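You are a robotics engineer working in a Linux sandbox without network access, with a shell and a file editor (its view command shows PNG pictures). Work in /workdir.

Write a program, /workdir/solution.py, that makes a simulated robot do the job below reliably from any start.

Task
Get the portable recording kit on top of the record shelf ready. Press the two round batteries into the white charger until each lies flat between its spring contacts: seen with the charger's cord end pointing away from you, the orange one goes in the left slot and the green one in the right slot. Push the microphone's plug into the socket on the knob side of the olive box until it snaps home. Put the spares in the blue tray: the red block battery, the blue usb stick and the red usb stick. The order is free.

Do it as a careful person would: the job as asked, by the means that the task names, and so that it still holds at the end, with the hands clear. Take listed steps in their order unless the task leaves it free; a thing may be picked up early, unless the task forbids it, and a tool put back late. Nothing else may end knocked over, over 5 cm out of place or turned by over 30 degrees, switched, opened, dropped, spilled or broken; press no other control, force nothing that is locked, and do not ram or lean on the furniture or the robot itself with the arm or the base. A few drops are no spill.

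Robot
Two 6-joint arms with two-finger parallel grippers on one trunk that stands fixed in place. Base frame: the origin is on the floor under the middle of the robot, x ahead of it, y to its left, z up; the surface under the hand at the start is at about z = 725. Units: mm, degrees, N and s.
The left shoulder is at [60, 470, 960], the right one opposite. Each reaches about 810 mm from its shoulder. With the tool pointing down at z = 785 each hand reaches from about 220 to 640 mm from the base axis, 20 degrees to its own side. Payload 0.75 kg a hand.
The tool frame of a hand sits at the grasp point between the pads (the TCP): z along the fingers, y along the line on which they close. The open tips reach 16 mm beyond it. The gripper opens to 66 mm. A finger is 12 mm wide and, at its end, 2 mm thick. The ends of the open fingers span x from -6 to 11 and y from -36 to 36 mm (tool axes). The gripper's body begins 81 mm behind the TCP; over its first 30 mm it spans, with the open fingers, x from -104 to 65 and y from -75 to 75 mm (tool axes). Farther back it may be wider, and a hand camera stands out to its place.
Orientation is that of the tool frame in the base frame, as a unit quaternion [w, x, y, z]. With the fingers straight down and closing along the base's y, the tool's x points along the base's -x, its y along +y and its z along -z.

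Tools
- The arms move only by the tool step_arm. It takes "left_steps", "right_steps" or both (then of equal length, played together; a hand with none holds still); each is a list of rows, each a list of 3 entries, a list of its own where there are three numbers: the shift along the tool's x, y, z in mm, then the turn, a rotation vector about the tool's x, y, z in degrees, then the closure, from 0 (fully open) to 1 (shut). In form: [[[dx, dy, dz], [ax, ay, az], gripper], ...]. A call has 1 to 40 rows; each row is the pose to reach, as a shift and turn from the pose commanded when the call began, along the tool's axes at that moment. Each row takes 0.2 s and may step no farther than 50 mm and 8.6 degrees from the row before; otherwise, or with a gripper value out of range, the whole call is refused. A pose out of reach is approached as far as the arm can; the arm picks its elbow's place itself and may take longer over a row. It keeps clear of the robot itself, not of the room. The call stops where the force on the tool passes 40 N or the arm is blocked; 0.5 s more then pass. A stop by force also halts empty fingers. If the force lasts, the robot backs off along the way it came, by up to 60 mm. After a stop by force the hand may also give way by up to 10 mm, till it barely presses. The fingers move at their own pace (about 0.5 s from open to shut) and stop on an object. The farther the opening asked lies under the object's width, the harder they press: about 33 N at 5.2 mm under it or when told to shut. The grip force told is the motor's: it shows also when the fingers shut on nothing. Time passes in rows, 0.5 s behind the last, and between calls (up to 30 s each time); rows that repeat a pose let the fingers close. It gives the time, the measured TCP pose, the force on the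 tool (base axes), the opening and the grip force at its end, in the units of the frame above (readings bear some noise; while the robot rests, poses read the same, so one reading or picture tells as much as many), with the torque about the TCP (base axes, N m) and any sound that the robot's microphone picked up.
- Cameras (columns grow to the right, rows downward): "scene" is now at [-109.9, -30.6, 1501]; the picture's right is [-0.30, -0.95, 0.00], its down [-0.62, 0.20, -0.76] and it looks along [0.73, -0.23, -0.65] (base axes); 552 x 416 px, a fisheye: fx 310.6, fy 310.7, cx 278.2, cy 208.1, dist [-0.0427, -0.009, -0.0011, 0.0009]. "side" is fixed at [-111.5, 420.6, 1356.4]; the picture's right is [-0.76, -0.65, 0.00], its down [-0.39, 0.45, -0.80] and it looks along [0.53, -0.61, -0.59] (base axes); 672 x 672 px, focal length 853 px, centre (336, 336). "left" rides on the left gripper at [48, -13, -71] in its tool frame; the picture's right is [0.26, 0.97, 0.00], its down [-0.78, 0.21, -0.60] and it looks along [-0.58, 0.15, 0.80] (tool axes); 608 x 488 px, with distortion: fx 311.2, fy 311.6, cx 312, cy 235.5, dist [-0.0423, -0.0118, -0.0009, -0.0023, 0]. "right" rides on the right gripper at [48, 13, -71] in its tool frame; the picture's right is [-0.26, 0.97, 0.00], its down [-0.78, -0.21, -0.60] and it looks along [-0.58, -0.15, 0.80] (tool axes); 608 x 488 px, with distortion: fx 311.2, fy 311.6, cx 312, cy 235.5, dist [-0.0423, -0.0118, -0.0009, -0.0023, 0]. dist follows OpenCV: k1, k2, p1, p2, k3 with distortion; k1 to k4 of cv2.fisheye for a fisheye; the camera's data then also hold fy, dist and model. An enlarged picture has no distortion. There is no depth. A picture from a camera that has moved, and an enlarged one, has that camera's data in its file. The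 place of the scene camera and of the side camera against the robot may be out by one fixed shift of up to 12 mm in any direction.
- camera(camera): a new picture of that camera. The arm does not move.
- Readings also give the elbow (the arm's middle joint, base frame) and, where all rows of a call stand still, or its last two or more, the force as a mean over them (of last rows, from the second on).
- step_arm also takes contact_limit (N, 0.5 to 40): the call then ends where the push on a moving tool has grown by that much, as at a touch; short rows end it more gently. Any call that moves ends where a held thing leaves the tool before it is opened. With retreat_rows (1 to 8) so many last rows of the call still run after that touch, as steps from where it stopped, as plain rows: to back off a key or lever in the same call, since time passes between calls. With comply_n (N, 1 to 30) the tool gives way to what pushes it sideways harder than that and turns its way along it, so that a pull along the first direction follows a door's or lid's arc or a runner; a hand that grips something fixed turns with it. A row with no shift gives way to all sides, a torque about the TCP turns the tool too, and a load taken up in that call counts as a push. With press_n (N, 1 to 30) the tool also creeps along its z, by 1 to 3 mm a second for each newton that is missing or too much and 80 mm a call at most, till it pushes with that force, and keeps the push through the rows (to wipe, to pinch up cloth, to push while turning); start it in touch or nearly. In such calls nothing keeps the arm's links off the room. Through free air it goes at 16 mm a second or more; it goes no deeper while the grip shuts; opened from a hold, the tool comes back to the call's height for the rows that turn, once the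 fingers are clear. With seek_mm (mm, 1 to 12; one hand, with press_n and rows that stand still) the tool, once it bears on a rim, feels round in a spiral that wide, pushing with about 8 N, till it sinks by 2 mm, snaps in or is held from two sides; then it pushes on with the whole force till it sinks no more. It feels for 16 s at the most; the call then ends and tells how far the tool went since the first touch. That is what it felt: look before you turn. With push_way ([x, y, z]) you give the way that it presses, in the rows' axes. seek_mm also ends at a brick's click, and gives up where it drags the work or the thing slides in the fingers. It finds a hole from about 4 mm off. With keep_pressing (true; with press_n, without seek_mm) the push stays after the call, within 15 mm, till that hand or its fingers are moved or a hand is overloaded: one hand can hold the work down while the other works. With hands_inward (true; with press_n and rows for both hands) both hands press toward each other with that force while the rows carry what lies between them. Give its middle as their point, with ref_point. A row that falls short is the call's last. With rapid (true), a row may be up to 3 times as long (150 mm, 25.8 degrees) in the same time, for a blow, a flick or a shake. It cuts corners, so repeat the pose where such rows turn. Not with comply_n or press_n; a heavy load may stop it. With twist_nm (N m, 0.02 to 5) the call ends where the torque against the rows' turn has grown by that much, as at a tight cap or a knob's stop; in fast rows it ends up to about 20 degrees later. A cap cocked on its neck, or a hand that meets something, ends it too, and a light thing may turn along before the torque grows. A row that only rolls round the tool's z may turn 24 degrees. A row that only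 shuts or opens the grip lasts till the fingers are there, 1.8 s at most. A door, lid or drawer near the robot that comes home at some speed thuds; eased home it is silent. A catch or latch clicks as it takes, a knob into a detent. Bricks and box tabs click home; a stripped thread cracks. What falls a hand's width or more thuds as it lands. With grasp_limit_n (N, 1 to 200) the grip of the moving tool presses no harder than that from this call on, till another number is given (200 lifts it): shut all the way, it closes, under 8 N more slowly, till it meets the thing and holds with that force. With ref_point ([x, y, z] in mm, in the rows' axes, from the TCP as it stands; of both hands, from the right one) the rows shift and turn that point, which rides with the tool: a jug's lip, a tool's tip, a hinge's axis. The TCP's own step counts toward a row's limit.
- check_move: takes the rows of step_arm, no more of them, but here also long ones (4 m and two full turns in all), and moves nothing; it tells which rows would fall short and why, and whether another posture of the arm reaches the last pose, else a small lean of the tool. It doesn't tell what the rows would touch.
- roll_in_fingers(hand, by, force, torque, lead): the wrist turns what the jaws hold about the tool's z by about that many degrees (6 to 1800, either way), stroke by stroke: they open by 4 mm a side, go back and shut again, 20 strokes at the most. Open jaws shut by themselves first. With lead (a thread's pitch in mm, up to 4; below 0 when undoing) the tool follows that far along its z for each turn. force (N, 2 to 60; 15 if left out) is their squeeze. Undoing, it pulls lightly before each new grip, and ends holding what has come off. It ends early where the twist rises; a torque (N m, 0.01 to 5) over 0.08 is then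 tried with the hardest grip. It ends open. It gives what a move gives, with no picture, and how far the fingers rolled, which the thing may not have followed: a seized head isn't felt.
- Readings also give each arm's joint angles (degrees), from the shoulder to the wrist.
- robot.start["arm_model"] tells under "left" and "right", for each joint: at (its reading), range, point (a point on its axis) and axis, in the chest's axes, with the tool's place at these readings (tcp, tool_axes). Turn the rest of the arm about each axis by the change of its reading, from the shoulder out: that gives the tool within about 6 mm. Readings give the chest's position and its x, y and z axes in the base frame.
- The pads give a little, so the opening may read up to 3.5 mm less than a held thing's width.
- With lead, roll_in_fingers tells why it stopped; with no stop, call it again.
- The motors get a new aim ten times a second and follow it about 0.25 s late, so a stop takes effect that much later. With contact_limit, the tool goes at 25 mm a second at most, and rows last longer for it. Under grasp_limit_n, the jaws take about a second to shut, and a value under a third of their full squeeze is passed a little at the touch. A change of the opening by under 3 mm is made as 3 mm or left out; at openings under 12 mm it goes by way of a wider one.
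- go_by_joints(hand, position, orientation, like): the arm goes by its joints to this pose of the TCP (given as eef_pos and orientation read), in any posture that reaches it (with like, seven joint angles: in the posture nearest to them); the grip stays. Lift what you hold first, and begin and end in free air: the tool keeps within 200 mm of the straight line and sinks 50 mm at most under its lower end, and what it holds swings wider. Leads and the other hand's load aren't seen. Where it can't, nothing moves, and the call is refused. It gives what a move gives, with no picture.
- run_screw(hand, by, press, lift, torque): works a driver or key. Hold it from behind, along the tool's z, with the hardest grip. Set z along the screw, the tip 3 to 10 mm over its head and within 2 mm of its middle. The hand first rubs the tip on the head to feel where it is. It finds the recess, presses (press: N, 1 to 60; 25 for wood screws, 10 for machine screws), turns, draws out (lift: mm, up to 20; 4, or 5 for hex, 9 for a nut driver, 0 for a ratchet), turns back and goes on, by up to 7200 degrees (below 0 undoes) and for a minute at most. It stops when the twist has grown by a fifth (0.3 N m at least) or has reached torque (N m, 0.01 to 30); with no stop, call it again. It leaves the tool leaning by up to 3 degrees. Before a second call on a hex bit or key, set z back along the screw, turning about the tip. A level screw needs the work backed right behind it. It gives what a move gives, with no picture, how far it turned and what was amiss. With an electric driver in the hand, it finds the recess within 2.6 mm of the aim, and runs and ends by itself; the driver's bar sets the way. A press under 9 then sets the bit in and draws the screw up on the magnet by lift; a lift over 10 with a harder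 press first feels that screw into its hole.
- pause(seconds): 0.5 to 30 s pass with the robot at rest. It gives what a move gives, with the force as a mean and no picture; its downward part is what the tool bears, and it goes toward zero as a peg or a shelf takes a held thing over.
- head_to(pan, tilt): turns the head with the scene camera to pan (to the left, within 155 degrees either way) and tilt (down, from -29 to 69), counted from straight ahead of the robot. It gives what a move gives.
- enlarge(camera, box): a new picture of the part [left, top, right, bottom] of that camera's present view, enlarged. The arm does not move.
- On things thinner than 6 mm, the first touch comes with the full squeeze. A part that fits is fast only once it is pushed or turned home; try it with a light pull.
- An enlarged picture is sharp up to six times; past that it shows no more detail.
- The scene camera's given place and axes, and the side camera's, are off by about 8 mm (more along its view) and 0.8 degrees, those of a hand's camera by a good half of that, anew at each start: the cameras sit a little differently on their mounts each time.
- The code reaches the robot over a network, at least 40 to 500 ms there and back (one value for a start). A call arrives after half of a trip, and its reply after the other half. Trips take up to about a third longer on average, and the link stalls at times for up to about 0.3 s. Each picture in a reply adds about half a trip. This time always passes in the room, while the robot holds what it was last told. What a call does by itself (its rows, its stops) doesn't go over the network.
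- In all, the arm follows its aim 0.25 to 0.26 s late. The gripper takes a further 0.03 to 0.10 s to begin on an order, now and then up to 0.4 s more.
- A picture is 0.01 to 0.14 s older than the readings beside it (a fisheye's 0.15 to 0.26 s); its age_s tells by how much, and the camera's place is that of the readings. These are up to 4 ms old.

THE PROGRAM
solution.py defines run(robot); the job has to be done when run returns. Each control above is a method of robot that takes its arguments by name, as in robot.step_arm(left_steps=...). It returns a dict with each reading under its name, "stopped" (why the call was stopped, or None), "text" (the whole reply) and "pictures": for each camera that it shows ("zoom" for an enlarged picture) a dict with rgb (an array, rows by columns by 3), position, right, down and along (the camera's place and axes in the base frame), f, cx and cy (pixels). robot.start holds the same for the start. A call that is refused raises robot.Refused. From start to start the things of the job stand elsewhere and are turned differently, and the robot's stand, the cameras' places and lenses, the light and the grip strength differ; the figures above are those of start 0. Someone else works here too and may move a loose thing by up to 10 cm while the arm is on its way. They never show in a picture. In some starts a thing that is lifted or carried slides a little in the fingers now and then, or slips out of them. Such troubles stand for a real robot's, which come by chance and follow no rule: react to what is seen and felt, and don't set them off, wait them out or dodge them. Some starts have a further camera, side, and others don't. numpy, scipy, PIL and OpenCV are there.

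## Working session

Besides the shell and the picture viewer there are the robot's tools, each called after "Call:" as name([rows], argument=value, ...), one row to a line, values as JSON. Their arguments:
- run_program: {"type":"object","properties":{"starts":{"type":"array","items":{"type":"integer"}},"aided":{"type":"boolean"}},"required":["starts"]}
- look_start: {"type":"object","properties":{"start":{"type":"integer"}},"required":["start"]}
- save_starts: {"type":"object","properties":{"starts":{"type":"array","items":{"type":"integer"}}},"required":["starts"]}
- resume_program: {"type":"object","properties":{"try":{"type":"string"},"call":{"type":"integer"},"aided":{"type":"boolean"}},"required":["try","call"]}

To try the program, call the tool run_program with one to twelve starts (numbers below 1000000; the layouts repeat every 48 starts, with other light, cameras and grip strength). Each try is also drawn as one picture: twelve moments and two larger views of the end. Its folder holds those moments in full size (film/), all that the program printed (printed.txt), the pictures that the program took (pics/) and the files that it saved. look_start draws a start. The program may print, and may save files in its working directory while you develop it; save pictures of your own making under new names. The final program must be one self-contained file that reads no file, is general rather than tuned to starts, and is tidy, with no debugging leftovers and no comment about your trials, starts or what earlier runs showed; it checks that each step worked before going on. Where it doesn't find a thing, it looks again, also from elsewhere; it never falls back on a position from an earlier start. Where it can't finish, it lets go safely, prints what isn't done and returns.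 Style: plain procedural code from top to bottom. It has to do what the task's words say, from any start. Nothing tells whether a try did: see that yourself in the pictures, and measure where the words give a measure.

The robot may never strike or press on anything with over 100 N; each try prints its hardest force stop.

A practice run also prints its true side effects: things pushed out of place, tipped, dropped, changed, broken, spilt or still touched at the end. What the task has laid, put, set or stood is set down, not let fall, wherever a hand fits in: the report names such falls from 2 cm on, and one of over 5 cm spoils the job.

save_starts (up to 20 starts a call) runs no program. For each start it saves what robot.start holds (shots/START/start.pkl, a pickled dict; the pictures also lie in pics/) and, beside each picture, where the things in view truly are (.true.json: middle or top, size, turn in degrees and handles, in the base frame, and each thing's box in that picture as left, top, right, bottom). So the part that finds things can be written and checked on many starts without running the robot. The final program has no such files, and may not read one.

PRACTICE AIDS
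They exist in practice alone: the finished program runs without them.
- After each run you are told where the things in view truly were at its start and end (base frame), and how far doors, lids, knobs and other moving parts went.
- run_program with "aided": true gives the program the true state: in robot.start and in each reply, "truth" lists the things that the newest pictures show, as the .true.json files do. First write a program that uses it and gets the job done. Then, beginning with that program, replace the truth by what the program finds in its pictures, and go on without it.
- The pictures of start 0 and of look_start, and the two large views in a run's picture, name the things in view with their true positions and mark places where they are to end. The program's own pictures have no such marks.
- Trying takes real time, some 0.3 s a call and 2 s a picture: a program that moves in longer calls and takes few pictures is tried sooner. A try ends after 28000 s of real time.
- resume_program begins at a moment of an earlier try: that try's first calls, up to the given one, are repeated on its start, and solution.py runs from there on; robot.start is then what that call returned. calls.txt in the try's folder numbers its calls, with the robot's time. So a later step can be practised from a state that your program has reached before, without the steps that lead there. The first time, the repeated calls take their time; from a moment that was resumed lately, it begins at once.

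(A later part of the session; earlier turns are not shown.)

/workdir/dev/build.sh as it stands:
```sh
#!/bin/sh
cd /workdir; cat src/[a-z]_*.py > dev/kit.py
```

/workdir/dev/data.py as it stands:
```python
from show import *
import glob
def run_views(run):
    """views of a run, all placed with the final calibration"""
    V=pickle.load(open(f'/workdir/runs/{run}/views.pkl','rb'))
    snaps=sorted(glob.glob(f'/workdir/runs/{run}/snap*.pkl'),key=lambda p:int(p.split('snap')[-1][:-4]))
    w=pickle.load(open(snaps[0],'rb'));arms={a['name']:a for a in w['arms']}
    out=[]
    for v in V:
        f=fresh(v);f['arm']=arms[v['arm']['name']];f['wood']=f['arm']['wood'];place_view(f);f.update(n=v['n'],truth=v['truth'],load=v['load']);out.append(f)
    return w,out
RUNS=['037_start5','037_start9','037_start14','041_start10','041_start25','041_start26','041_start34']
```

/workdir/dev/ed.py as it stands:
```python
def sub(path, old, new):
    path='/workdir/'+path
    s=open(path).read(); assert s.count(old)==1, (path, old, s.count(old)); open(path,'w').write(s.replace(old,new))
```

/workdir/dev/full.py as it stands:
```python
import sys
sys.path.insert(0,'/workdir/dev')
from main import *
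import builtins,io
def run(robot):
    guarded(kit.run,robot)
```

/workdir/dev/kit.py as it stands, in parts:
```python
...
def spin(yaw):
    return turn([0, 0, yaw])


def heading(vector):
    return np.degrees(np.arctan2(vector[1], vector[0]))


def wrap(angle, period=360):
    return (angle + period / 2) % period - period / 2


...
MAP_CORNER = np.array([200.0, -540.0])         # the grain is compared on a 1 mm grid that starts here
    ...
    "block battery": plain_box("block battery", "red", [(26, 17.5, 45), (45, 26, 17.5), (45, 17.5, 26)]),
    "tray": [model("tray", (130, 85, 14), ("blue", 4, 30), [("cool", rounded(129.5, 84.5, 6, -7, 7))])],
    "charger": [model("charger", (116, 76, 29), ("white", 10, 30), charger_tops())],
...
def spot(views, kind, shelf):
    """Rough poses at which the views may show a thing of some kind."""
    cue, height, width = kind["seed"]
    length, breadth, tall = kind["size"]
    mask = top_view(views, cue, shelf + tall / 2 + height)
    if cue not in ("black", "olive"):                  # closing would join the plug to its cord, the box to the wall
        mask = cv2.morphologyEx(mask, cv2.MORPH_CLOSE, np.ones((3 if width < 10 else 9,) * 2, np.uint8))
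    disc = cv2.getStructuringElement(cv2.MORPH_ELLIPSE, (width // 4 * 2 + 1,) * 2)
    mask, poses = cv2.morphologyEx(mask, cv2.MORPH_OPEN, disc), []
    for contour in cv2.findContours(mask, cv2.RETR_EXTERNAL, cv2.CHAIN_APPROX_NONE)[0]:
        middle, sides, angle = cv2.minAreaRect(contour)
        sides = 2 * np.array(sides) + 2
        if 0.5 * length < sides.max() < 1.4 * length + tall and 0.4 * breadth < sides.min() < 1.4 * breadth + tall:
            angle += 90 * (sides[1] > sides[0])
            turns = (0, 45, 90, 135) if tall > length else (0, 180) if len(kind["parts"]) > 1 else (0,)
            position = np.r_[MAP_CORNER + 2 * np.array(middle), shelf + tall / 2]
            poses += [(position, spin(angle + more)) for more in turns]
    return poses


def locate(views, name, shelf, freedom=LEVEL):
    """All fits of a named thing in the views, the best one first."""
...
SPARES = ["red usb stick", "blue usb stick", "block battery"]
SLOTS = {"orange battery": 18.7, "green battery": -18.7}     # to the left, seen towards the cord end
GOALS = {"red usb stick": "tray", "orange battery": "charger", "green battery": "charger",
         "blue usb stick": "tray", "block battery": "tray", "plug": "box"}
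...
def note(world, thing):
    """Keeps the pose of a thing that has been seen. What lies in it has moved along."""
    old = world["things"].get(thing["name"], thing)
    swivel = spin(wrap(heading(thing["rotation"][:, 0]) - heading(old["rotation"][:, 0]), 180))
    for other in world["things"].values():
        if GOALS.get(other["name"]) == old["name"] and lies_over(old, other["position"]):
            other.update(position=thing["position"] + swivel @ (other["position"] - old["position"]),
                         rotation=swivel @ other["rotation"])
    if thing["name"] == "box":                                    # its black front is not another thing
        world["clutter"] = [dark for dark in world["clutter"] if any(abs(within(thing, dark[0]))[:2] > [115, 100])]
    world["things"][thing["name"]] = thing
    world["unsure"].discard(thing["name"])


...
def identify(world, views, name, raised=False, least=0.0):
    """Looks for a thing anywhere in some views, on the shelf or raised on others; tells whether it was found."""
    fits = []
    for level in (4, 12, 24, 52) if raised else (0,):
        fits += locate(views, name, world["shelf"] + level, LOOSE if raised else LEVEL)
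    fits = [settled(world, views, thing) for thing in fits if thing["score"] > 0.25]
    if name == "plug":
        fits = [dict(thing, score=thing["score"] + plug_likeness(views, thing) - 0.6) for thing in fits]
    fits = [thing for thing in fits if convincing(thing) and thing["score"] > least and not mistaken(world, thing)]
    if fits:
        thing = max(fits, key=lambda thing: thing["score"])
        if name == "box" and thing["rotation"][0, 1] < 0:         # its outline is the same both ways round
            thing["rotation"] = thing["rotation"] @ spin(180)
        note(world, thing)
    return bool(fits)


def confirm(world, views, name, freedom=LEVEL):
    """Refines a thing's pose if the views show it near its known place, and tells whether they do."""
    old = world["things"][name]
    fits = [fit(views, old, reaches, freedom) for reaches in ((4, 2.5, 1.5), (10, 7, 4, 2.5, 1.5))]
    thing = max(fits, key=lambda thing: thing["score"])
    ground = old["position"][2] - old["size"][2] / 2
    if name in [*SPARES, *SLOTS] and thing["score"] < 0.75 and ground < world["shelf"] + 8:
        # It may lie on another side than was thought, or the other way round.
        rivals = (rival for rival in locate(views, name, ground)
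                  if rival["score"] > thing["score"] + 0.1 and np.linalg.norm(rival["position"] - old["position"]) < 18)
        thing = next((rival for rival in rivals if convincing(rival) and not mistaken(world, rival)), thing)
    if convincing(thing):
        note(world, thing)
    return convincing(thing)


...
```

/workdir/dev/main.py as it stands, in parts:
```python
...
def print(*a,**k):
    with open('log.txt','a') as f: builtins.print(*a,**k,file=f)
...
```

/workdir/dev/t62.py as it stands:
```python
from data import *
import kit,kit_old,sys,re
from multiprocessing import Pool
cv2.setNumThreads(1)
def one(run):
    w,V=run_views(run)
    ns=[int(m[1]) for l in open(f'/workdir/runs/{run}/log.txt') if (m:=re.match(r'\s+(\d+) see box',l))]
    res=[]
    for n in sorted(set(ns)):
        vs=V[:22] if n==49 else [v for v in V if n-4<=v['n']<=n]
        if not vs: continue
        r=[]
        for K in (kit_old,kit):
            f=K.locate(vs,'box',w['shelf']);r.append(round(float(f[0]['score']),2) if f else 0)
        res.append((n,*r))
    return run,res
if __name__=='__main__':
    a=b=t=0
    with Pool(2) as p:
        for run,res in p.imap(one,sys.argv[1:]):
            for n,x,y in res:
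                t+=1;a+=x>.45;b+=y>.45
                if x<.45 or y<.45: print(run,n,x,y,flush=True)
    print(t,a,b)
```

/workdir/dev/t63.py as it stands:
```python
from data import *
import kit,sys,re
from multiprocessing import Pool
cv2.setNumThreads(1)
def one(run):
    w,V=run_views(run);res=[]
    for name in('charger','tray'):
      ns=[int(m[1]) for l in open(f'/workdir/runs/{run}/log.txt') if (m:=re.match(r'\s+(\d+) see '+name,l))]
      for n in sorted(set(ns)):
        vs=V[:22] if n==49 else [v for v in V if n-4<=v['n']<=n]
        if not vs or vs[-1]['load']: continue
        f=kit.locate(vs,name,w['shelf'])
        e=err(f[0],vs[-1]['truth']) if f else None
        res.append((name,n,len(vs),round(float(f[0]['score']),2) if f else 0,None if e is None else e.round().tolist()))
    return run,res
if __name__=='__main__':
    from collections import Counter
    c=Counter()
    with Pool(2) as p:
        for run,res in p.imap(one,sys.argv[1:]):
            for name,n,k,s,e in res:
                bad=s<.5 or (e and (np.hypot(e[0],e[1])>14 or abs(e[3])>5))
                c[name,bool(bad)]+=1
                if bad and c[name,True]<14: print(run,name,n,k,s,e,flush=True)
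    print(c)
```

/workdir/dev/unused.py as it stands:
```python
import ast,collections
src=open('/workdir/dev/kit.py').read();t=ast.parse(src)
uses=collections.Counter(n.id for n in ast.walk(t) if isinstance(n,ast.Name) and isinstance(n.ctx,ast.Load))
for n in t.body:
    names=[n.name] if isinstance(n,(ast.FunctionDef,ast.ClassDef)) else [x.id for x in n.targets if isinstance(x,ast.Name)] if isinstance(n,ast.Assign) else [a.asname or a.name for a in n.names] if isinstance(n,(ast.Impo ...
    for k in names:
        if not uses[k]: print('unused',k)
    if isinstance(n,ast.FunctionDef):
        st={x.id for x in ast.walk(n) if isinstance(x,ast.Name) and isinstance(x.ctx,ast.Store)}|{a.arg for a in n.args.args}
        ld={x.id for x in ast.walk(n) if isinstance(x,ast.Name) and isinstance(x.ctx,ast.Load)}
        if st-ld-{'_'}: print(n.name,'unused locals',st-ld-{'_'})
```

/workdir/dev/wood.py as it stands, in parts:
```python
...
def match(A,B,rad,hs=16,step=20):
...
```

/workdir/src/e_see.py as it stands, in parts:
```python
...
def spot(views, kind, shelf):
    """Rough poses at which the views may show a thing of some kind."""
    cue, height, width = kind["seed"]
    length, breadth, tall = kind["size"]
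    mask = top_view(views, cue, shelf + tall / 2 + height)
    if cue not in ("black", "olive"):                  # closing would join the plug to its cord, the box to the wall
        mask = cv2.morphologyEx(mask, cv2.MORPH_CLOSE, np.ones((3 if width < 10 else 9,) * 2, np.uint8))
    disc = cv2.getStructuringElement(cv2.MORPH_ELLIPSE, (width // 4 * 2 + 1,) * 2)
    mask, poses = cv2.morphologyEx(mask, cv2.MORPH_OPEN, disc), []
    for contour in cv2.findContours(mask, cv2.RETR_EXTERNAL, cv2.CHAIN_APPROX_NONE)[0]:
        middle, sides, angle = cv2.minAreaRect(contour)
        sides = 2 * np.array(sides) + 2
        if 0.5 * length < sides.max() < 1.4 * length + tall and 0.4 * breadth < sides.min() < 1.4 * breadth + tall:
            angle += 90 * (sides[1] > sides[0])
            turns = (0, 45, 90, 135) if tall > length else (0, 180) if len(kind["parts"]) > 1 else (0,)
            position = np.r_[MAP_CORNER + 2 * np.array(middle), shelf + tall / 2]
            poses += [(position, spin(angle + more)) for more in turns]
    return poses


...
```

View /workdir/view/tray_masks.png

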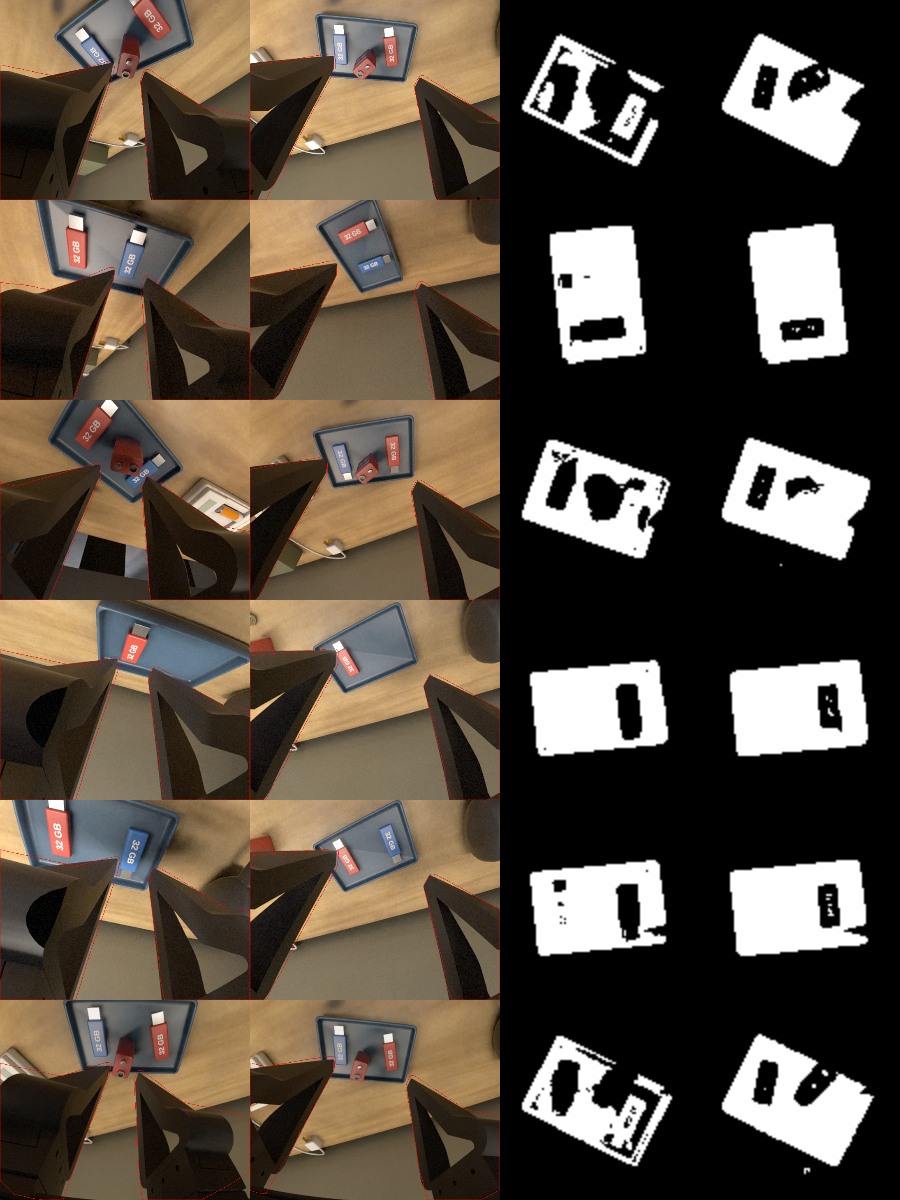

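```bash
cd /workdir/dev; cp kit.py kit_old.py; python3 - <<'EOF'
from ed import sub
sub('src/e_see.py','''        mask = cv2.morphologyEx(mask, cv2.MORPH_CLOSE, np.ones((3 if width < 10 else 9,) * 2, np.uint8))
''','''        mask = cv2.morphologyEx(mask, cv2.MORPH_CLOSE, np.ones((3 if width < 10 else 13,) * 2, np.uint8))
    if width > 10:                                     # what lies in the tray or the charger leaves holes
        mask = cv2.fillPoly(mask, cv2.findContours(mask, cv2.RETR_EXTERNAL, cv2.CHAIN_APPROX_NONE)[0], 1)
''')
EOF
sh build.sh; timeout 570 python3 t63.py $(cd ../runs; ls -d 059* 060* 061* 062* 063* | grep -v -E '122|116')
```

```text
059_start27 charger 304 3 0.55 [3.0, -14.0, 1.0, -180.0]
059_start96 charger 270 3 0.6 [-1.0, -12.0, 1.0, -180.0]
060_start102 charger 265 3 0.45 [3.0, -25.0, 1.0, -179.0]
060_start104 charger 132 2 0.53 [4.0, -13.0, 3.0, -179.0]
060_start97 charger 134 2 0.61 [7.0, -15.0, 1.0, -179.0]
061_start105 charger 136 2 0.63 [4.0, -12.0, 0.0, 180.0]
061_start98 charger 133 2 0.51 [-4.0, -13.0, 0.0, -179.0]
062_start113 charger 133 2 0.63 [4.0, -8.0, 2.0, -180.0]
062_start117 charger 139 2 0.56 [-1.0, -16.0, 1.0, -180.0]
062_start117 charger 259 3 0.65 [-2.0, -15.0, 1.0, -180.0]
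062_start118 charger 135 2 0.63 [4.0, -11.0, -0.0, -180.0]
062_start118 charger 269 3 0.55 [4.0, -10.0, -0.0, -179.0]
063_start123 charger 136 2 0.59 [4.0, -15.0, 1.0, 180.0]
Counter({('tray', False): 212, ('charger', False): 161, ('charger', True): 18})
```

```bash
cd /workdir/dev; python3 - <<'EOF'
from ed import sub
sub('src/e_see.py','''np.ones((3 if width < 10 else 13,) * 2''','''np.ones((3 if width < 10 else 9,) * 2''')
sub('src/e_see.py','''            position = np.r_[MAP_CORNER + 2 * np.array(middle), shelf + tall / 2]
            poses += [(position, spin(angle + more)) for more in turns]
''','''            shifts = (0, -14, 14) if cue == "white" else (0,)      # the charger's cord can blur its length
            position = np.r_[MAP_CORNER + 2 * np.array(middle), shelf + tall / 2]
            poses += [(position + spin(angle)[:, 0] * shift, spin(angle + more)) for more in turns for shift in shifts]
''')
EOF
sh build.sh; timeout 578 python3 t63.py $(cd ../runs; ls -d 059* 060* 061* 062* 063* | grep -v -E '122|116')
```

```text
059_start87 tray 282 2 0.17 [-13.0, -18.0, 0.0, -90.0]
060_start104 tray 182 2 0.31 [-3.0, 22.0, 2.0, 90.0]
061_start106 tray 268 2 0.09 [-40.0, 3.0, -0.0, -75.0]
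061_start111 tray 173 2 0.22 [-31.0, -27.0, -2.0, -89.0]
Counter({('tray', False): 208, ('charger', False): 179, ('tray', True): 4})
```

```bash
cd /workdir/dev; python3 - <<'EOF'
from ed import sub
sub('src/e_see.py','''np.ones((3 if width < 10 else 9,) * 2''','''np.ones((max(3, width // 7 * 2 + 1),) * 2''')
sub('src/e_see.py','''("blue", 4, 30)''','''("blue", 4, 42)''')
sub('src/g_act.py','''    if name in [*SPARES, *SLOTS] and thing["score"] < 0.75 and ground < world["shelf"] + 8:
        # It may lie on another side than was thought, or the other way round.
        rivals = (rival for rival in locate(views, name, ground)
                  if rival["score"] > thing["score"] + 0.1 and np.linalg.norm(rival["position"] - old["position"]) < 18)
''','''    shows_whole = len(views) > 1 or name in GOALS
    if name != "plug" and shows_whole and thing["score"] < 0.75 and ground < world["shelf"] + 8:
        # It may lie on another side than was thought, the other way round, or shifted along an edge.
        rivals = (rival for rival in locate(views, name, ground) if rival["score"] > thing["score"] + 0.1
                  and np.linalg.norm(rival["position"] - old["position"]) < (18 if name in GOALS else 120))
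''')
sub('src/g_act.py','''        thing = max(fits, key=lambda thing: thing["score"])
        if name == "box" and thing["rotation"][0, 1] < 0:         # its outline is the same both ways round
            thing["rotation"] = thing["rotation"] @ spin(180)
        note(world, thing)
''','''        note(world, max(fits, key=lambda thing: thing["score"]))
''')
sub('src/g_act.py','''    if thing["name"] == "box":                                    # its black front is not another thing
''','''    if thing["name"] == "box":      # its outline is the same both ways round, and its black front is not another thing
        thing["rotation"] = thing["rotation"] @ spin(180 * (thing["rotation"][0, 1] < 0))
''')
EOF
sh build.sh; grep -n "def note" -A16 kit.py; cat > t65.py <<'EOF'
from data import *
import kit,kit_old,sys,re,copy,time
from multiprocessing import Pool
cv2.setNumThreads(1)
def one(run):
    w,V=run_views(run);res=[];rng=np.random.default_rng(len(run)+int(run.split('start')[1]))
    for name in('charger','tray','box'):
      ns=[(int(m[1]),m[2]) for l in open(f'/workdir/runs/{run}/log.txt') if (m:=re.match(r'\s+(\d+) see '+name+r' True \S+ \S+ \[([^]]*)',l))]
      for n,p in ns[1:]:
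        vs=[v for v in V if n-4<=v['n']<=n]
        if not vs or vs[-1]['load'] or name not in w['things'] or rng.random()<.4: continue
        t=dict(w['things'][name],position=np.array(p.split(),float));ww=dict(w,things={name:t},unsure=set(),clutter=[])
        if not kit_old.confirm(ww,vs,name): continue
        true=ww['things'][name]
        a=rng.choice([0,90,180,270])+rng.normal()*12;d=rng.choice([0,rng.uniform(14,60)],p=[.3,.7])
        prior=dict(true,position=true['position']+true['rotation']@spin(a)[:,0]*d);r=[]
        for K in(kit_old,kit):
            ww=dict(w,things={name:prior},unsure=set(),clutter=[]);ok=K.confirm(ww,vs,name) or K.identify(ww,vs,name);t=ww['things'][name]
            good=np.linalg.norm(t['position']-true['position'])<4 and abs(wrap(heading(t['rotation'][:,0])-heading(true['rotation'][:,0]),180 if name=='tray' else 360))<3
            r.append('miss' if not ok else 'good' if good else 'WRONG')
        res.append((name,n,d>0,*r))
    return run,res
if __name__=='__main__':
    from collections import Counter
    c=Counter()
    with Pool(2) as p:
        for run,res in p.imap(one,sys.argv[1:]):
            for name,n,d,a,b in res:
                c[name,bool(d),a,b]+=1
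                if b!='good': print(run,name,n,d,a,b,flush=True)
    for k in sorted(c): print(k,c[k])
EOF
timeout 575 python3 t65.py $(cd ../runs; ls -d 059* 060* 061* 062* 063* | grep -v -E '122|116')
```

```text
1239:def note(world, thing):
1240-    """Keeps the pose of a thing that has been seen. What lies in it has moved along."""
1241-    old = world["things"].get(thing["name"], thing)
1242-    swivel = spin(wrap(heading(thing["rotation"][:, 0]) - heading(old["rotation"][:, 0]), 180))
1243-    for other in world["things"].values():
1244-        if GOALS.get(other["name"]) == old["name"] and lies_over(old, other["position"]):
1245-            other.update(position=thing["position"] + swivel @ (other["position"] - old["position"]),
1246-                         rotation=swivel @ other["rotation"])
1247-    if thing["name"] == "box":      # its outline is the same both ways round, and its black front is not another thing
1248-        thing["rotation"] = thing["rotation"] @ spin(180 * (thing["rotation"][0, 1] < 0))
1249-        world["clutter"] = [dark for dark in world["clutter"] if any(abs(within(thing, dark[0]))[:2] > [115, 100])]
1250-    world["things"][thing["name"]] = thing
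1251-    world["unsure"].discard(thing["name"])
1252-
1253-
1254-def settled(world, views, thing):
1255-    """A small thing that turns up within the tray lies on the tray's floor."""
063_start131 box 206 True good miss
('box', False, 'good', 'good') 27
('box', True, 'WRONG', 'good') 2
('box', True, 'good', 'good') 49
('box', True, 'good', 'miss') 1
('charger', False, 'good', 'good') 28
('charger', True, 'WRONG', 'good') 1
('charger', True, 'good', 'good') 56
('charger', True, 'miss', 'good') 1
('tray', False, 'good', 'good') 33
('tray', True, 'WRONG', 'good') 14
('tray', True, 'good', 'good') 42
('tray', True, 'miss', 'good') 10
```

```bash
cd /workdir/dev; python3 - <<'EOF'
from ed import sub
sub('src/e_see.py','''    if width > 10:                                     # what''','''    if cue in ("blue", "white"):                       # what''')
EOF
sh build.sh; python3 t65.py 063_start131 063_start130; python3 t62.py 063_start131 059_start39 062_start120; cd ..; python3 dev/unused.py; awk 'length>120' src/*.py; sed -n '/^def spot/,/^def locate/p' dev/kit.py; cmp dev/full.py solution.py
```

```text
('box', False, 'good', 'good') 1
('box', True, 'good', 'good') 4
('charger', False, 'good', 'good') 1
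('charger', True, 'good', 'good') 2
('tray', False, 'good', 'good') 4
('tray', True, 'good', 'good') 1
14 14 14
unused run
def spot(views, kind, shelf):
    """Rough poses at which the views may show a thing of some kind."""
    cue, height, width = kind["seed"]
    length, breadth, tall = kind["size"]
    mask = top_view(views, cue, shelf + tall / 2 + height)
    if cue not in ("black", "olive"):                  # closing would join the plug to its cord, the box to the wall
        mask = cv2.morphologyEx(mask, cv2.MORPH_CLOSE, np.ones((max(3, width // 7 * 2 + 1),) * 2, np.uint8))
    if cue in ("blue", "white"):                       # what lies in the tray or the charger leaves holes
        mask = cv2.fillPoly(mask, cv2.findContours(mask, cv2.RETR_EXTERNAL, cv2.CHAIN_APPROX_NONE)[0], 1)
    disc = cv2.getStructuringElement(cv2.MORPH_ELLIPSE, (width // 4 * 2 + 1,) * 2)
    mask, poses = cv2.morphologyEx(mask, cv2.MORPH_OPEN, disc), []
    for contour in cv2.findContours(mask, cv2.RETR_EXTERNAL, cv2.CHAIN_APPROX_NONE)[0]:
        middle, sides, angle = cv2.minAreaRect(contour)
        sides = 2 * np.array(sides) + 2
        if 0.5 * length < sides.max() < 1.4 * length + tall and 0.4 * breadth < sides.min() < 1.4 * breadth + tall:
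            angle += 90 * (sides[1] > sides[0])
            turns = (0, 45, 90, 135) if tall > length else (0, 180) if len(kind["parts"]) > 1 else (0,)
            shifts = (0, -14, 14) if cue == "white" else (0,)      # the charger's cord can blur its length
            position = np.r_[MAP_CORNER + 2 * np.array(middle), shelf + tall / 2]
            poses += [(position + spin(angle)[:, 0] * shift, spin(angle + more)) for more in turns for shift in shifts]
    return poses


def locate(views, name, shelf, freedom=LEVEL):
```

Call:
run_program(starts=[122,116,132,133,134,136,137,144], aided=true)

```text
start 122: the program ran to its end; ended at 598 s after 277 calls; force stops 1, the hardest at 40 N; side effects: none; picture: runs/064_start122/film.png
truly, at the start (base frame, mm): rechargeable battery middle [338.0, -21.0, 732.0], turned 178.0 degrees; first charger slot top [499.0, -7.0, 743.0], turned 90.0 degrees; rechargeable battery middle [312.0, 126.0, 732.0], turned -104.0 degrees; second charger slot top [461.0, -7.0, 743.0], turned 90.0 degrees; usb stick middle [401.0, 190.0, 729.0], turned 90.0 degrees; blue battery tray middle [506.0, 224.0, 732.0], turned -94.0 degrees; usb stick middle [621.0, 120.0, 729.0], turned 90.0 degrees; block battery middle [378.0, 148.0, 749.0], turned 30.0 degrees; microphone plug middle [408.0, -150.0, 731.0], turned 90.0 degrees; interface input socket middle [507.0, -114.0, 748.0], turned -90.0 degrees; battery charger middle [480.0, 0.0, 739.0], turned 180.0 degrees; interface gain knob middle [499.0, -150.0, 748.0], turned to 135.0 degrees (shut 0.0, open 270.0); interface volume knob middle [499.0, -230.0, 753.0], turned to 135.0 degrees (shut 0.0, open 270.0); microphone cord middle [469.0, -272.0,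 742.0]; olive audio interface middle [570.0, -180.0, 751.0], turned -90.0 degrees; headphones middle [500.0, 460.0, 762.0], turned 90.0 degrees
truly, at the end (base frame, mm): rechargeable battery middle [499.0, -12.0, 750.0], turned -90.0 degrees; first charger slot top [498.0, -12.0, 743.0], turned 90.0 degrees; rechargeable battery middle [459.0, -12.0, 750.0], turned -90.0 degrees; second charger slot top [460.0, -11.0, 743.0], turned 90.0 degrees; usb stick middle [511.0, 260.0, 733.0], turned -94.0 degrees; blue battery tray middle [508.0, 223.0, 732.0], turned -94.0 degrees; usb stick middle [504.0, 186.0, 733.0], turned 86.0 degrees; block battery middle [525.0, 222.0, 753.0], turned 102.0 degrees; microphone plug middle [486.0, -116.0, 748.0], turned -86.0 degrees; interface input socket middle [506.0, -115.0, 748.0], turned -86.0 degrees; microphone cord middle [452.0, -281.0, 740.0]; headphones middle [500.0, 460.0, 762.0], turned 90.0 degrees; interface volume knob middle [506.0, -231.0, 752.0], turned to 135.0 degrees (shut 0.0, open 270.0); microphone middle [571.0, -415.0, 744.0], turned 87.0 degrees; interface gain knob middle [500.0, -151.0, 748.0], turned to 135.0 degrees (shut 0.0, open 270.0); olive audio interface middle [573.0, -177.0, 751.0], turned -86.0 degrees
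truly, parts that move: interface gain knob turns from 0 (shut) to 270 (open) degrees: 135 at the start, 135 to 135 on the way, 135 at the end; interface volume knob turns from 0 (shut) to 270 (open) degrees: 135 at the start, 135 to 135 on the way, 135 at the end
277 The recording kit is ready.

start 116: the program ran to its end; ended at 526 s after 261 calls; force stops 1, the hardest at 40 N; side effects: none; picture: runs/064_start116/film.png
truly, at the start (base frame, mm): rechargeable battery middle [282.0, -110.0, 732.0], turned -132.0 degrees; first charger slot top [449.0, -57.0, 743.0], turned 90.0 degrees; rechargeable battery middle [349.0, 7.0, 732.0], turned 117.0 degrees; second charger slot top [411.0, -57.0, 743.0], turned 90.0 degrees; usb stick middle [351.0, 140.0, 729.0], turned 90.0 degrees; blue battery tray middle [490.0, 164.0, 732.0], turned 146.0 degrees; usb stick middle [571.0, 70.0, 729.0], turned 90.0 degrees; block battery middle [412.0, 56.0, 749.0], turned 158.0 degrees; microphone plug middle [358.0, -200.0, 731.0], turned 90.0 degrees; interface input socket middle [457.0, -164.0, 748.0], turned -90.0 degrees; interface gain knob middle [449.0, -200.0, 748.0], turned to 135.0 degrees (shut 0.0, open 270.0); interface volume knob middle [449.0, -280.0, 753.0], turned to 135.0 degrees (shut 0.0, open 270.0); microphone cord middle [419.0, -322.0, 742.0]; olive audio interface middle [520.0, -230.0, 751.0], turned -90.0 degrees; battery charger middle [430.0, -50.0, 739.0], turned 180.0 degrees; charger mains cord middle [542.0, -115.0, 729.0]
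truly, at the end (base frame, mm): rechargeable battery middle [448.0, -61.0, 750.0], turned 92.0 degrees; first charger slot top [449.0, -60.0, 743.0], turned 90.0 degrees; rechargeable battery middle [413.0, -60.0, 750.0], turned -89.0 degrees; second charger slot top [411.0, -60.0, 743.0], turned 90.0 degrees; usb stick middle [523.0, 143.0, 733.0], turned -35.0 degrees; blue battery tray middle [493.0, 162.0, 732.0], turned 145.0 degrees; usb stick middle [465.0, 183.0, 733.0], turned -34.0 degrees; block battery middle [500.0, 173.0, 753.0], turned -154.0 degrees; microphone plug middle [439.0, -162.0, 748.0], turned -87.0 degrees; interface input socket middle [459.0, -160.0, 748.0], turned -87.0 degrees; microphone cord middle [401.0, -329.0, 740.0]; headphones middle [450.0, 410.0, 762.0], turned 90.0 degrees; interface volume knob middle [457.0, -277.0, 752.0], turned to 135.0 degrees (shut 0.0, open 270.0); interface gain knob middle [453.0, -197.0, 748.0], turned to 135.0 degrees (shut 0.0, open 270.0); microphone middle [521.0, -465.0, 744.0], turned 87.0 degrees; olive audio interface middle [526.0, -223.0, 751.0], turned -87.0 degrees
truly, parts that move: interface gain knob turns from 0 (shut) to 270 (open) degrees: 135 at the start, 135 to 135 on the way, 135 at the end; interface volume knob turns from 0 (shut) to 270 (open) degrees: 135 at the start, 135 to 135 on the way, 135 at the end
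261 The recording kit is ready.

start 132: the program ran to its end; ended at 606 s after 279 calls; force stops 1, the hardest at 40 N; side effects: none; picture: runs/064_start132/film.png
truly, at the start (base frame, mm): rechargeable battery middle [398.0, -107.0, 732.0], turned -136.0 degrees; first charger slot top [499.0, -7.0, 743.0], turned 90.0 degrees; rechargeable battery middle [416.0, 50.0, 732.0], turned -101.0 degrees; second charger slot top [461.0, -7.0, 743.0], turned 90.0 degrees; usb stick middle [401.0, 190.0, 729.0], turned 90.0 degrees; blue battery tray middle [545.0, 208.0, 732.0], turned -25.0 degrees; usb stick middle [621.0, 120.0, 729.0], turned 90.0 degrees; block battery middle [496.0, 102.0, 749.0], turned -107.0 degrees; microphone plug middle [408.0, -150.0, 731.0], turned 90.0 degrees; interface input socket middle [507.0, -114.0, 748.0], turned -90.0 degrees; interface gain knob middle [499.0, -150.0, 748.0], turned to 135.0 degrees (shut 0.0, open 270.0); interface volume knob middle [499.0, -230.0, 753.0], turned to 135.0 degrees (shut 0.0, open 270.0); battery charger middle [480.0, 0.0, 739.0], turned 180.0 degrees; microphone cord middle [469.0, -272.0, 742.0]; olive audio interface middle [570.0, -180.0, 751.0], turned -90.0 degrees; headphones middle [500.0, 460.0, 762.0], turned 90.0 degrees
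truly, at the end (base frame, mm): rechargeable battery middle [495.0, -11.0, 750.0], turned -90.0 degrees; first charger slot top [496.0, -11.0, 743.0], turned 91.0 degrees; rechargeable battery middle [459.0, -11.0, 750.0], turned -89.0 degrees; second charger slot top [458.0, -11.0, 743.0], turned 91.0 degrees; usb stick middle [576.0, 194.0, 733.0], turned -25.0 degrees; blue battery tray middle [549.0, 206.0, 732.0], turned -25.0 degrees; usb stick middle [519.0, 217.0, 733.0], turned -25.0 degrees; block battery middle [555.0, 217.0, 753.0], turned -131.0 degrees; microphone plug middle [488.0, -119.0, 748.0], turned -86.0 degrees; interface input socket middle [508.0, -118.0, 748.0], turned -86.0 degrees; microphone cord middle [451.0, -283.0, 740.0]; headphones middle [500.0, 460.0, 762.0], turned 90.0 degrees; interface volume knob middle [507.0, -234.0, 752.0], turned to 135.0 degrees (shut 0.0, open 270.0); microphone middle [571.0, -415.0, 744.0], turned 87.0 degrees; interface gain knob middle [502.0, -154.0, 747.0], turned to 135.0 degrees (shut 0.0, open 270.0); olive audio interface middle [575.0, -179.0, 751.0], turned -86.0 degrees
truly, parts that move: interface gain knob turns from 0 (shut) to 270 (open) degrees: 135 at the start, 135 to 135 on the way, 135 at the end; interface volume knob turns from 0 (shut) to 270 (open) degrees: 135 at the start, 135 to 135 on the way, 135 at the end
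279 The recording kit is ready.

start 133: the program ran to its end; ended at 537 s after 264 calls; force stops 1, the hardest at 40 N; side effects: none; picture: runs/064_start133/film.png
truly, at the start (base frame, mm): rechargeable battery middle [265.0, -114.0, 732.0], turned 109.0 degrees; first charger slot top [449.0, -107.0, 743.0], turned 90.0 degrees; rechargeable battery middle [357.0, -179.0, 732.0], turned -123.0 degrees; second charger slot top [411.0, -107.0, 743.0], turned 90.0 degrees; usb stick middle [351.0, 90.0, 729.0], turned 90.0 degrees; blue battery tray middle [456.0, 57.0, 732.0], turned 115.0 degrees; usb stick middle [571.0, 20.0, 729.0], turned 90.0 degrees; block battery middle [319.0, -10.0, 749.0], turned 19.0 degrees; microphone plug middle [358.0, -250.0, 731.0], turned 90.0 degrees; interface input socket middle [457.0, -214.0, 748.0], turned -90.0 degrees; interface gain knob middle [449.0, -250.0, 748.0], turned to 135.0 degrees (shut 0.0, open 270.0); interface volume knob middle [449.0, -330.0, 753.0], turned to 135.0 degrees (shut 0.0, open 270.0); olive audio interface middle [520.0, -280.0, 751.0], turned -90.0 degrees; microphone cord middle [419.0, -372.0, 742.0]; battery charger middle [430.0, -100.0, 739.0], turned 180.0 degrees; charger mains cord middle [542.0, -165.0, 729.0]
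truly, at the end (base frame, mm): rechargeable battery middle [448.0, -113.0, 750.0], turned 91.0 degrees; first charger slot top [449.0, -113.0, 743.0], turned 90.0 degrees; rechargeable battery middle [412.0, -112.0, 750.0], turned 89.0 degrees; second charger slot top [411.0, -113.0, 743.0], turned 90.0 degrees; usb stick middle [464.0, 40.0, 733.0], turned 24.0 degrees; blue battery tray middle [457.0, 56.0, 732.0], turned 114.0 degrees; usb stick middle [442.0, 89.0, 733.0], turned 114.0 degrees; block battery middle [432.0, 53.0, 753.0], turned -67.0 degrees; microphone plug middle [437.0, -212.0, 748.0], turned -88.0 degrees; interface input socket middle [457.0, -211.0, 748.0], turned -88.0 degrees; microphone cord middle [401.0, -377.0, 740.0]; interface volume knob middle [453.0, -327.0, 752.0], turned to 135.0 degrees (shut 0.0, open 270.0); headphones middle [450.0, 360.0, 762.0], turned 90.0 degrees; interface gain knob middle [450.0, -247.0, 748.0], turned to 135.0 degrees (shut 0.0, open 270.0); olive audio interface middle [523.0, -274.0, 751.0], turned -88.0 degrees; microphone middle [521.0, -515.0, 744.0], turned 87.0 degrees
truly, parts that move: interface gain knob turns from 0 (shut) to 270 (open) degrees: 135 at the start, 135 to 135 on the way, 135 at the end; interface volume knob turns from 0 (shut) to 270 (open) degrees: 135 at the start, 135 to 135 on the way, 135 at the end
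264 The recording kit is ready.

start 134: the program ran to its end; ended at 529 s after 263 calls; force stops 1, the hardest at 40 N; side effects: none; picture: runs/064_start134/film.png
truly, at the start (base frame, mm): rechargeable battery middle [390.0, 36.0, 732.0], turned -179.0 degrees; first charger slot top [449.0, -57.0, 743.0], turned 90.0 degrees; rechargeable battery middle [282.0, -17.0, 732.0], turned -40.0 degrees; second charger slot top [411.0, -57.0, 743.0], turned 90.0 degrees; usb stick middle [351.0, 140.0, 729.0], turned 90.0 degrees; blue battery tray middle [447.0, 150.0, 732.0], turned -85.0 degrees; usb stick middle [571.0, 70.0, 729.0], turned 90.0 degrees; block battery middle [315.0, 51.0, 749.0], turned 81.0 degrees; microphone plug middle [358.0, -200.0, 731.0], turned 90.0 degrees; interface input socket middle [457.0, -164.0, 748.0], turned -90.0 degrees; interface gain knob middle [449.0, -200.0, 748.0], turned to 135.0 degrees (shut 0.0, open 270.0); battery charger middle [430.0, -50.0, 739.0], turned -180.0 degrees; interface volume knob middle [449.0, -280.0, 753.0], turned to 135.0 degrees (shut 0.0, open 270.0); olive audio interface middle [520.0, -230.0, 751.0], turned -90.0 degrees; microphone cord middle [419.0, -322.0, 742.0]; charger mains cord middle [542.0, -115.0, 729.0]
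truly, at the end (base frame, mm): rechargeable battery middle [451.0, -60.0, 750.0], turned 89.0 degrees; first charger slot top [452.0, -59.0, 743.0], turned 89.0 degrees; rechargeable battery middle [415.0, -60.0, 750.0], turned 90.0 degrees; second charger slot top [414.0, -59.0, 743.0], turned 89.0 degrees; usb stick middle [442.0, 174.0, 733.0], turned 95.0 degrees; blue battery tray middle [446.0, 139.0, 732.0], turned -85.0 degrees; usb stick middle [442.0, 116.0, 733.0], turned 154.0 degrees; block battery middle [472.0, 106.0, 753.0], turned 95.0 degrees; microphone plug middle [438.0, -165.0, 748.0], turned -87.0 degrees; interface input socket middle [458.0, -164.0, 748.0], turned -87.0 degrees; microphone cord middle [402.0, -329.0, 740.0]; headphones middle [450.0, 410.0, 762.0], turned 90.0 degrees; interface volume knob middle [457.0, -280.0, 752.0], turned to 135.0 degrees (shut 0.0, open 270.0); interface gain knob middle [452.0, -200.0, 748.0], turned to 135.0 degrees (shut 0.0, open 270.0); microphone middle [521.0, -465.0, 744.0], turned 87.0 degrees; olive audio interface middle [525.0, -226.0, 751.0], turned -87.0 degrees
truly, parts that move: interface gain knob turns from 0 (shut) to 270 (open) degrees: 135 at the start, 135 to 135 on the way, 135 at the end; interface volume knob turns from 0 (shut) to 270 (open) degrees: 135 at the start, 135 to 135 on the way, 135 at the end
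52 the red usb stick has been moved
263 The recording kit is ready.

start 136: the program ran to its end; ended at 598 s after 297 calls; force stops 0; side effects: none; picture: runs/064_start136/film.png
truly, at the start (base frame, mm): rechargeable battery middle [353.0, -77.0, 732.0], turned -173.0 degrees; first charger slot top [449.0, -57.0, 743.0], turned 90.0 degrees; rechargeable battery middle [339.0, 31.0, 732.0], turned -5.0 degrees; second charger slot top [411.0, -57.0, 743.0], turned 90.0 degrees; usb stick middle [351.0, 140.0, 729.0], turned 90.0 degrees; blue battery tray middle [466.0, 200.0, 732.0], turned -26.0 degrees; usb stick middle [571.0, 70.0, 729.0], turned 90.0 degrees; block battery middle [336.0, -13.0, 749.0], turned -64.0 degrees; microphone plug middle [358.0, -200.0, 731.0], turned 90.0 degrees; interface input socket middle [457.0, -164.0, 748.0], turned -90.0 degrees; interface gain knob middle [449.0, -200.0, 748.0], turned to 135.0 degrees (shut 0.0, open 270.0); interface volume knob middle [449.0, -280.0, 753.0], turned to 135.0 degrees (shut 0.0, open 270.0); battery charger middle [430.0, -50.0, 739.0], turned -180.0 degrees; olive audio interface middle [520.0, -230.0, 751.0], turned -90.0 degrees; microphone cord middle [419.0, -322.0, 742.0]; charger mains cord middle [542.0, -115.0, 729.0]
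truly, at the end (base frame, mm): rechargeable battery middle [447.0, -61.0, 750.0], turned 91.0 degrees; first charger slot top [446.0, -60.0, 743.0], turned 91.0 degrees; rechargeable battery middle [409.0, -61.0, 750.0], turned -89.0 degrees; second charger slot top [408.0, -61.0, 743.0], turned 91.0 degrees; usb stick middle [500.0, 184.0, 733.0], turned -26.0 degrees; blue battery tray middle [467.0, 200.0, 732.0], turned -26.0 degrees; usb stick middle [435.0, 214.0, 733.0], turned 154.0 degrees; block battery middle [479.0, 208.0, 753.0], turned -132.0 degrees; microphone plug middle [437.0, -166.0, 747.0], turned -86.0 degrees; interface input socket middle [456.0, -165.0, 747.0], turned -86.0 degrees; microphone cord middle [401.0, -331.0, 740.0]; headphones middle [450.0, 410.0, 762.0], turned 90.0 degrees; interface volume knob middle [456.0, -281.0, 752.0], turned to 135.0 degrees (shut 0.0, open 270.0); interface gain knob middle [450.0, -201.0, 747.0], turned to 135.0 degrees (shut 0.0, open 270.0); microphone middle [521.0, -465.0, 744.0], turned 87.0 degrees; olive audio interface middle [524.0, -226.0, 751.0], turned -86.0 degrees
truly, parts that move: interface gain knob turns from 0 (shut) to 270 (open) degrees: 135 at the start, 135 to 135 on the way, 135 at the end; interface volume knob turns from 0 (shut) to 270 (open) degrees: 135 at the start, 135 to 135 on the way, 135 at the end
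165 the green battery is not where it was
297 The recording kit is ready.

start 137: the program ran to its end; ended at 718 s after 295 calls; force stops 1, the hardest at 40 N; side effects: none; picture: runs/064_start137/film.png
truly, at the start (base frame, mm): rechargeable battery middle [353.0, 53.0, 732.0], turned 83.0 degrees; first charger slot top [499.0, -7.0, 743.0], turned 90.0 degrees; rechargeable battery middle [413.0, 54.0, 732.0], turned -76.0 degrees; second charger slot top [461.0, -7.0, 743.0], turned 90.0 degrees; usb stick middle [401.0, 190.0, 729.0], turned 90.0 degrees; blue battery tray middle [524.0, 152.0, 732.0], turned 72.0 degrees; usb stick middle [621.0, 120.0, 729.0], turned 90.0 degrees; block battery middle [423.0, 110.0, 749.0], turned -69.0 degrees; microphone plug middle [408.0, -150.0, 731.0], turned 90.0 degrees; interface input socket middle [507.0, -114.0, 748.0], turned -90.0 degrees; interface gain knob middle [499.0, -150.0, 748.0], turned to 135.0 degrees (shut 0.0, open 270.0); interface volume knob middle [499.0, -230.0, 753.0], turned to 135.0 degrees (shut 0.0, open 270.0); battery charger middle [480.0, 0.0, 739.0], turned -180.0 degrees; microphone cord middle [469.0, -272.0, 742.0]; olive audio interface middle [570.0, -180.0, 751.0], turned -90.0 degrees; charger mains cord middle [592.0, -65.0, 729.0]
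truly, at the end (base frame, mm): rechargeable battery middle [496.0, -7.0, 750.0], turned 90.0 degrees; first charger slot top [495.0, -7.0, 743.0], turned 90.0 degrees; rechargeable battery middle [458.0, -8.0, 750.0], turned -90.0 degrees; second charger slot top [457.0, -7.0, 743.0], turned 90.0 degrees; usb stick middle [518.0, 113.0, 733.0], turned 72.0 degrees; blue battery tray middle [528.0, 149.0, 732.0], turned 73.0 degrees; usb stick middle [538.0, 184.0, 733.0], turned 87.0 degrees; block battery middle [541.0, 144.0, 753.0], turned -49.0 degrees; microphone plug middle [489.0, -114.0, 748.0], turned -87.0 degrees; interface input socket middle [509.0, -113.0, 748.0], turned -87.0 degrees; microphone cord middle [451.0, -280.0, 740.0]; headphones middle [500.0, 460.0, 762.0], turned 90.0 degrees; interface volume knob middle [505.0, -229.0, 752.0], turned to 135.0 degrees (shut 0.0, open 270.0); microphone middle [571.0, -415.0, 744.0], turned 87.0 degrees; interface gain knob middle [502.0, -149.0, 748.0], turned to 135.0 degrees (shut 0.0, open 270.0); olive audio interface middle [574.0, -176.0, 751.0], turned -87.0 degrees
truly, parts that move: interface gain knob turns from 0 (shut) to 270 (open) degrees: 135 at the start, 135 to 135 on the way, 135 at the end; interface volume knob turns from 0 (shut) to 270 (open) degrees: 135 at the start, 135 to 135 on the way, 135 at the end
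97 the orange battery is not where it was
295 The recording kit is ready.

start 144: the program ran to its end; ended at 625 s after 262 calls; force stops 1, the hardest at 40 N; side effects: none; picture: runs/064_start144/film.png
truly, at the start (base frame, mm): rechargeable battery middle [361.0, -87.0, 732.0], turned 101.0 degrees; first charger slot top [449.0, -57.0, 743.0], turned 90.0 degrees; rechargeable battery middle [301.0, -62.0, 732.0], turned 154.0 degrees; second charger slot top [411.0, -57.0, 743.0], turned 90.0 degrees; usb stick middle [351.0, 140.0, 729.0], turned 90.0 degrees; blue battery tray middle [451.0, 119.0, 732.0], turned -109.0 degrees; usb stick middle [571.0, 70.0, 729.0], turned 90.0 degrees; block battery middle [293.0, 178.0, 749.0], turned -24.0 degrees; microphone plug middle [358.0, -200.0, 731.0], turned 90.0 degrees; interface input socket middle [457.0, -164.0, 748.0], turned -90.0 degrees; interface gain knob middle [449.0, -200.0, 748.0], turned to 135.0 degrees (shut 0.0, open 270.0); interface volume knob middle [449.0, -280.0, 753.0], turned to 135.0 degrees (shut 0.0, open 270.0); olive audio interface middle [520.0, -230.0, 751.0], turned -90.0 degrees; microphone cord middle [419.0, -322.0, 742.0]; battery charger middle [430.0, -50.0, 739.0], turned -180.0 degrees; charger mains cord middle [542.0, -115.0, 729.0]
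truly, at the end (base frame, mm): rechargeable battery middle [449.0, -59.0, 750.0], turned -89.0 degrees; first charger slot top [449.0, -59.0, 743.0], turned 91.0 degrees; rechargeable battery middle [412.0, -60.0, 750.0], turned -89.0 degrees; second charger slot top [411.0, -60.0, 743.0], turned 91.0 degrees; usb stick middle [470.0, 149.0, 733.0], turned -109.0 degrees; blue battery tray middle [457.0, 113.0, 732.0], turned -110.0 degrees; usb stick middle [444.0, 81.0, 733.0], turned 70.0 degrees; block battery middle [468.0, 107.0, 753.0], turned -64.0 degrees; microphone plug middle [437.0, -162.0, 748.0], turned -86.0 degrees; interface input socket middle [456.0, -160.0, 748.0], turned -86.0 degrees; microphone cord middle [402.0, -328.0, 740.0]; headphones middle [450.0, 410.0, 762.0], turned 90.0 degrees; interface volume knob middle [455.0, -277.0, 752.0], turned to 135.0 degrees (shut 0.0, open 270.0); interface gain knob middle [450.0, -197.0, 748.0], turned to 135.0 degrees (shut 0.0, open 270.0); microphone middle [521.0, -465.0, 744.0], turned 87.0 degrees; olive audio interface middle [523.0, -222.0, 751.0], turned -86.0 degrees
truly, parts that move: interface gain knob turns from 0 (shut) to 270 (open) degrees: 135 at the start, 135 to 135 on the way, 135 at the end; interface volume knob turns from 0 (shut) to 270 (open) degrees: 135 at the start, 135 to 135 on the way, 135 at the end
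262 The recording kit is ready.
```

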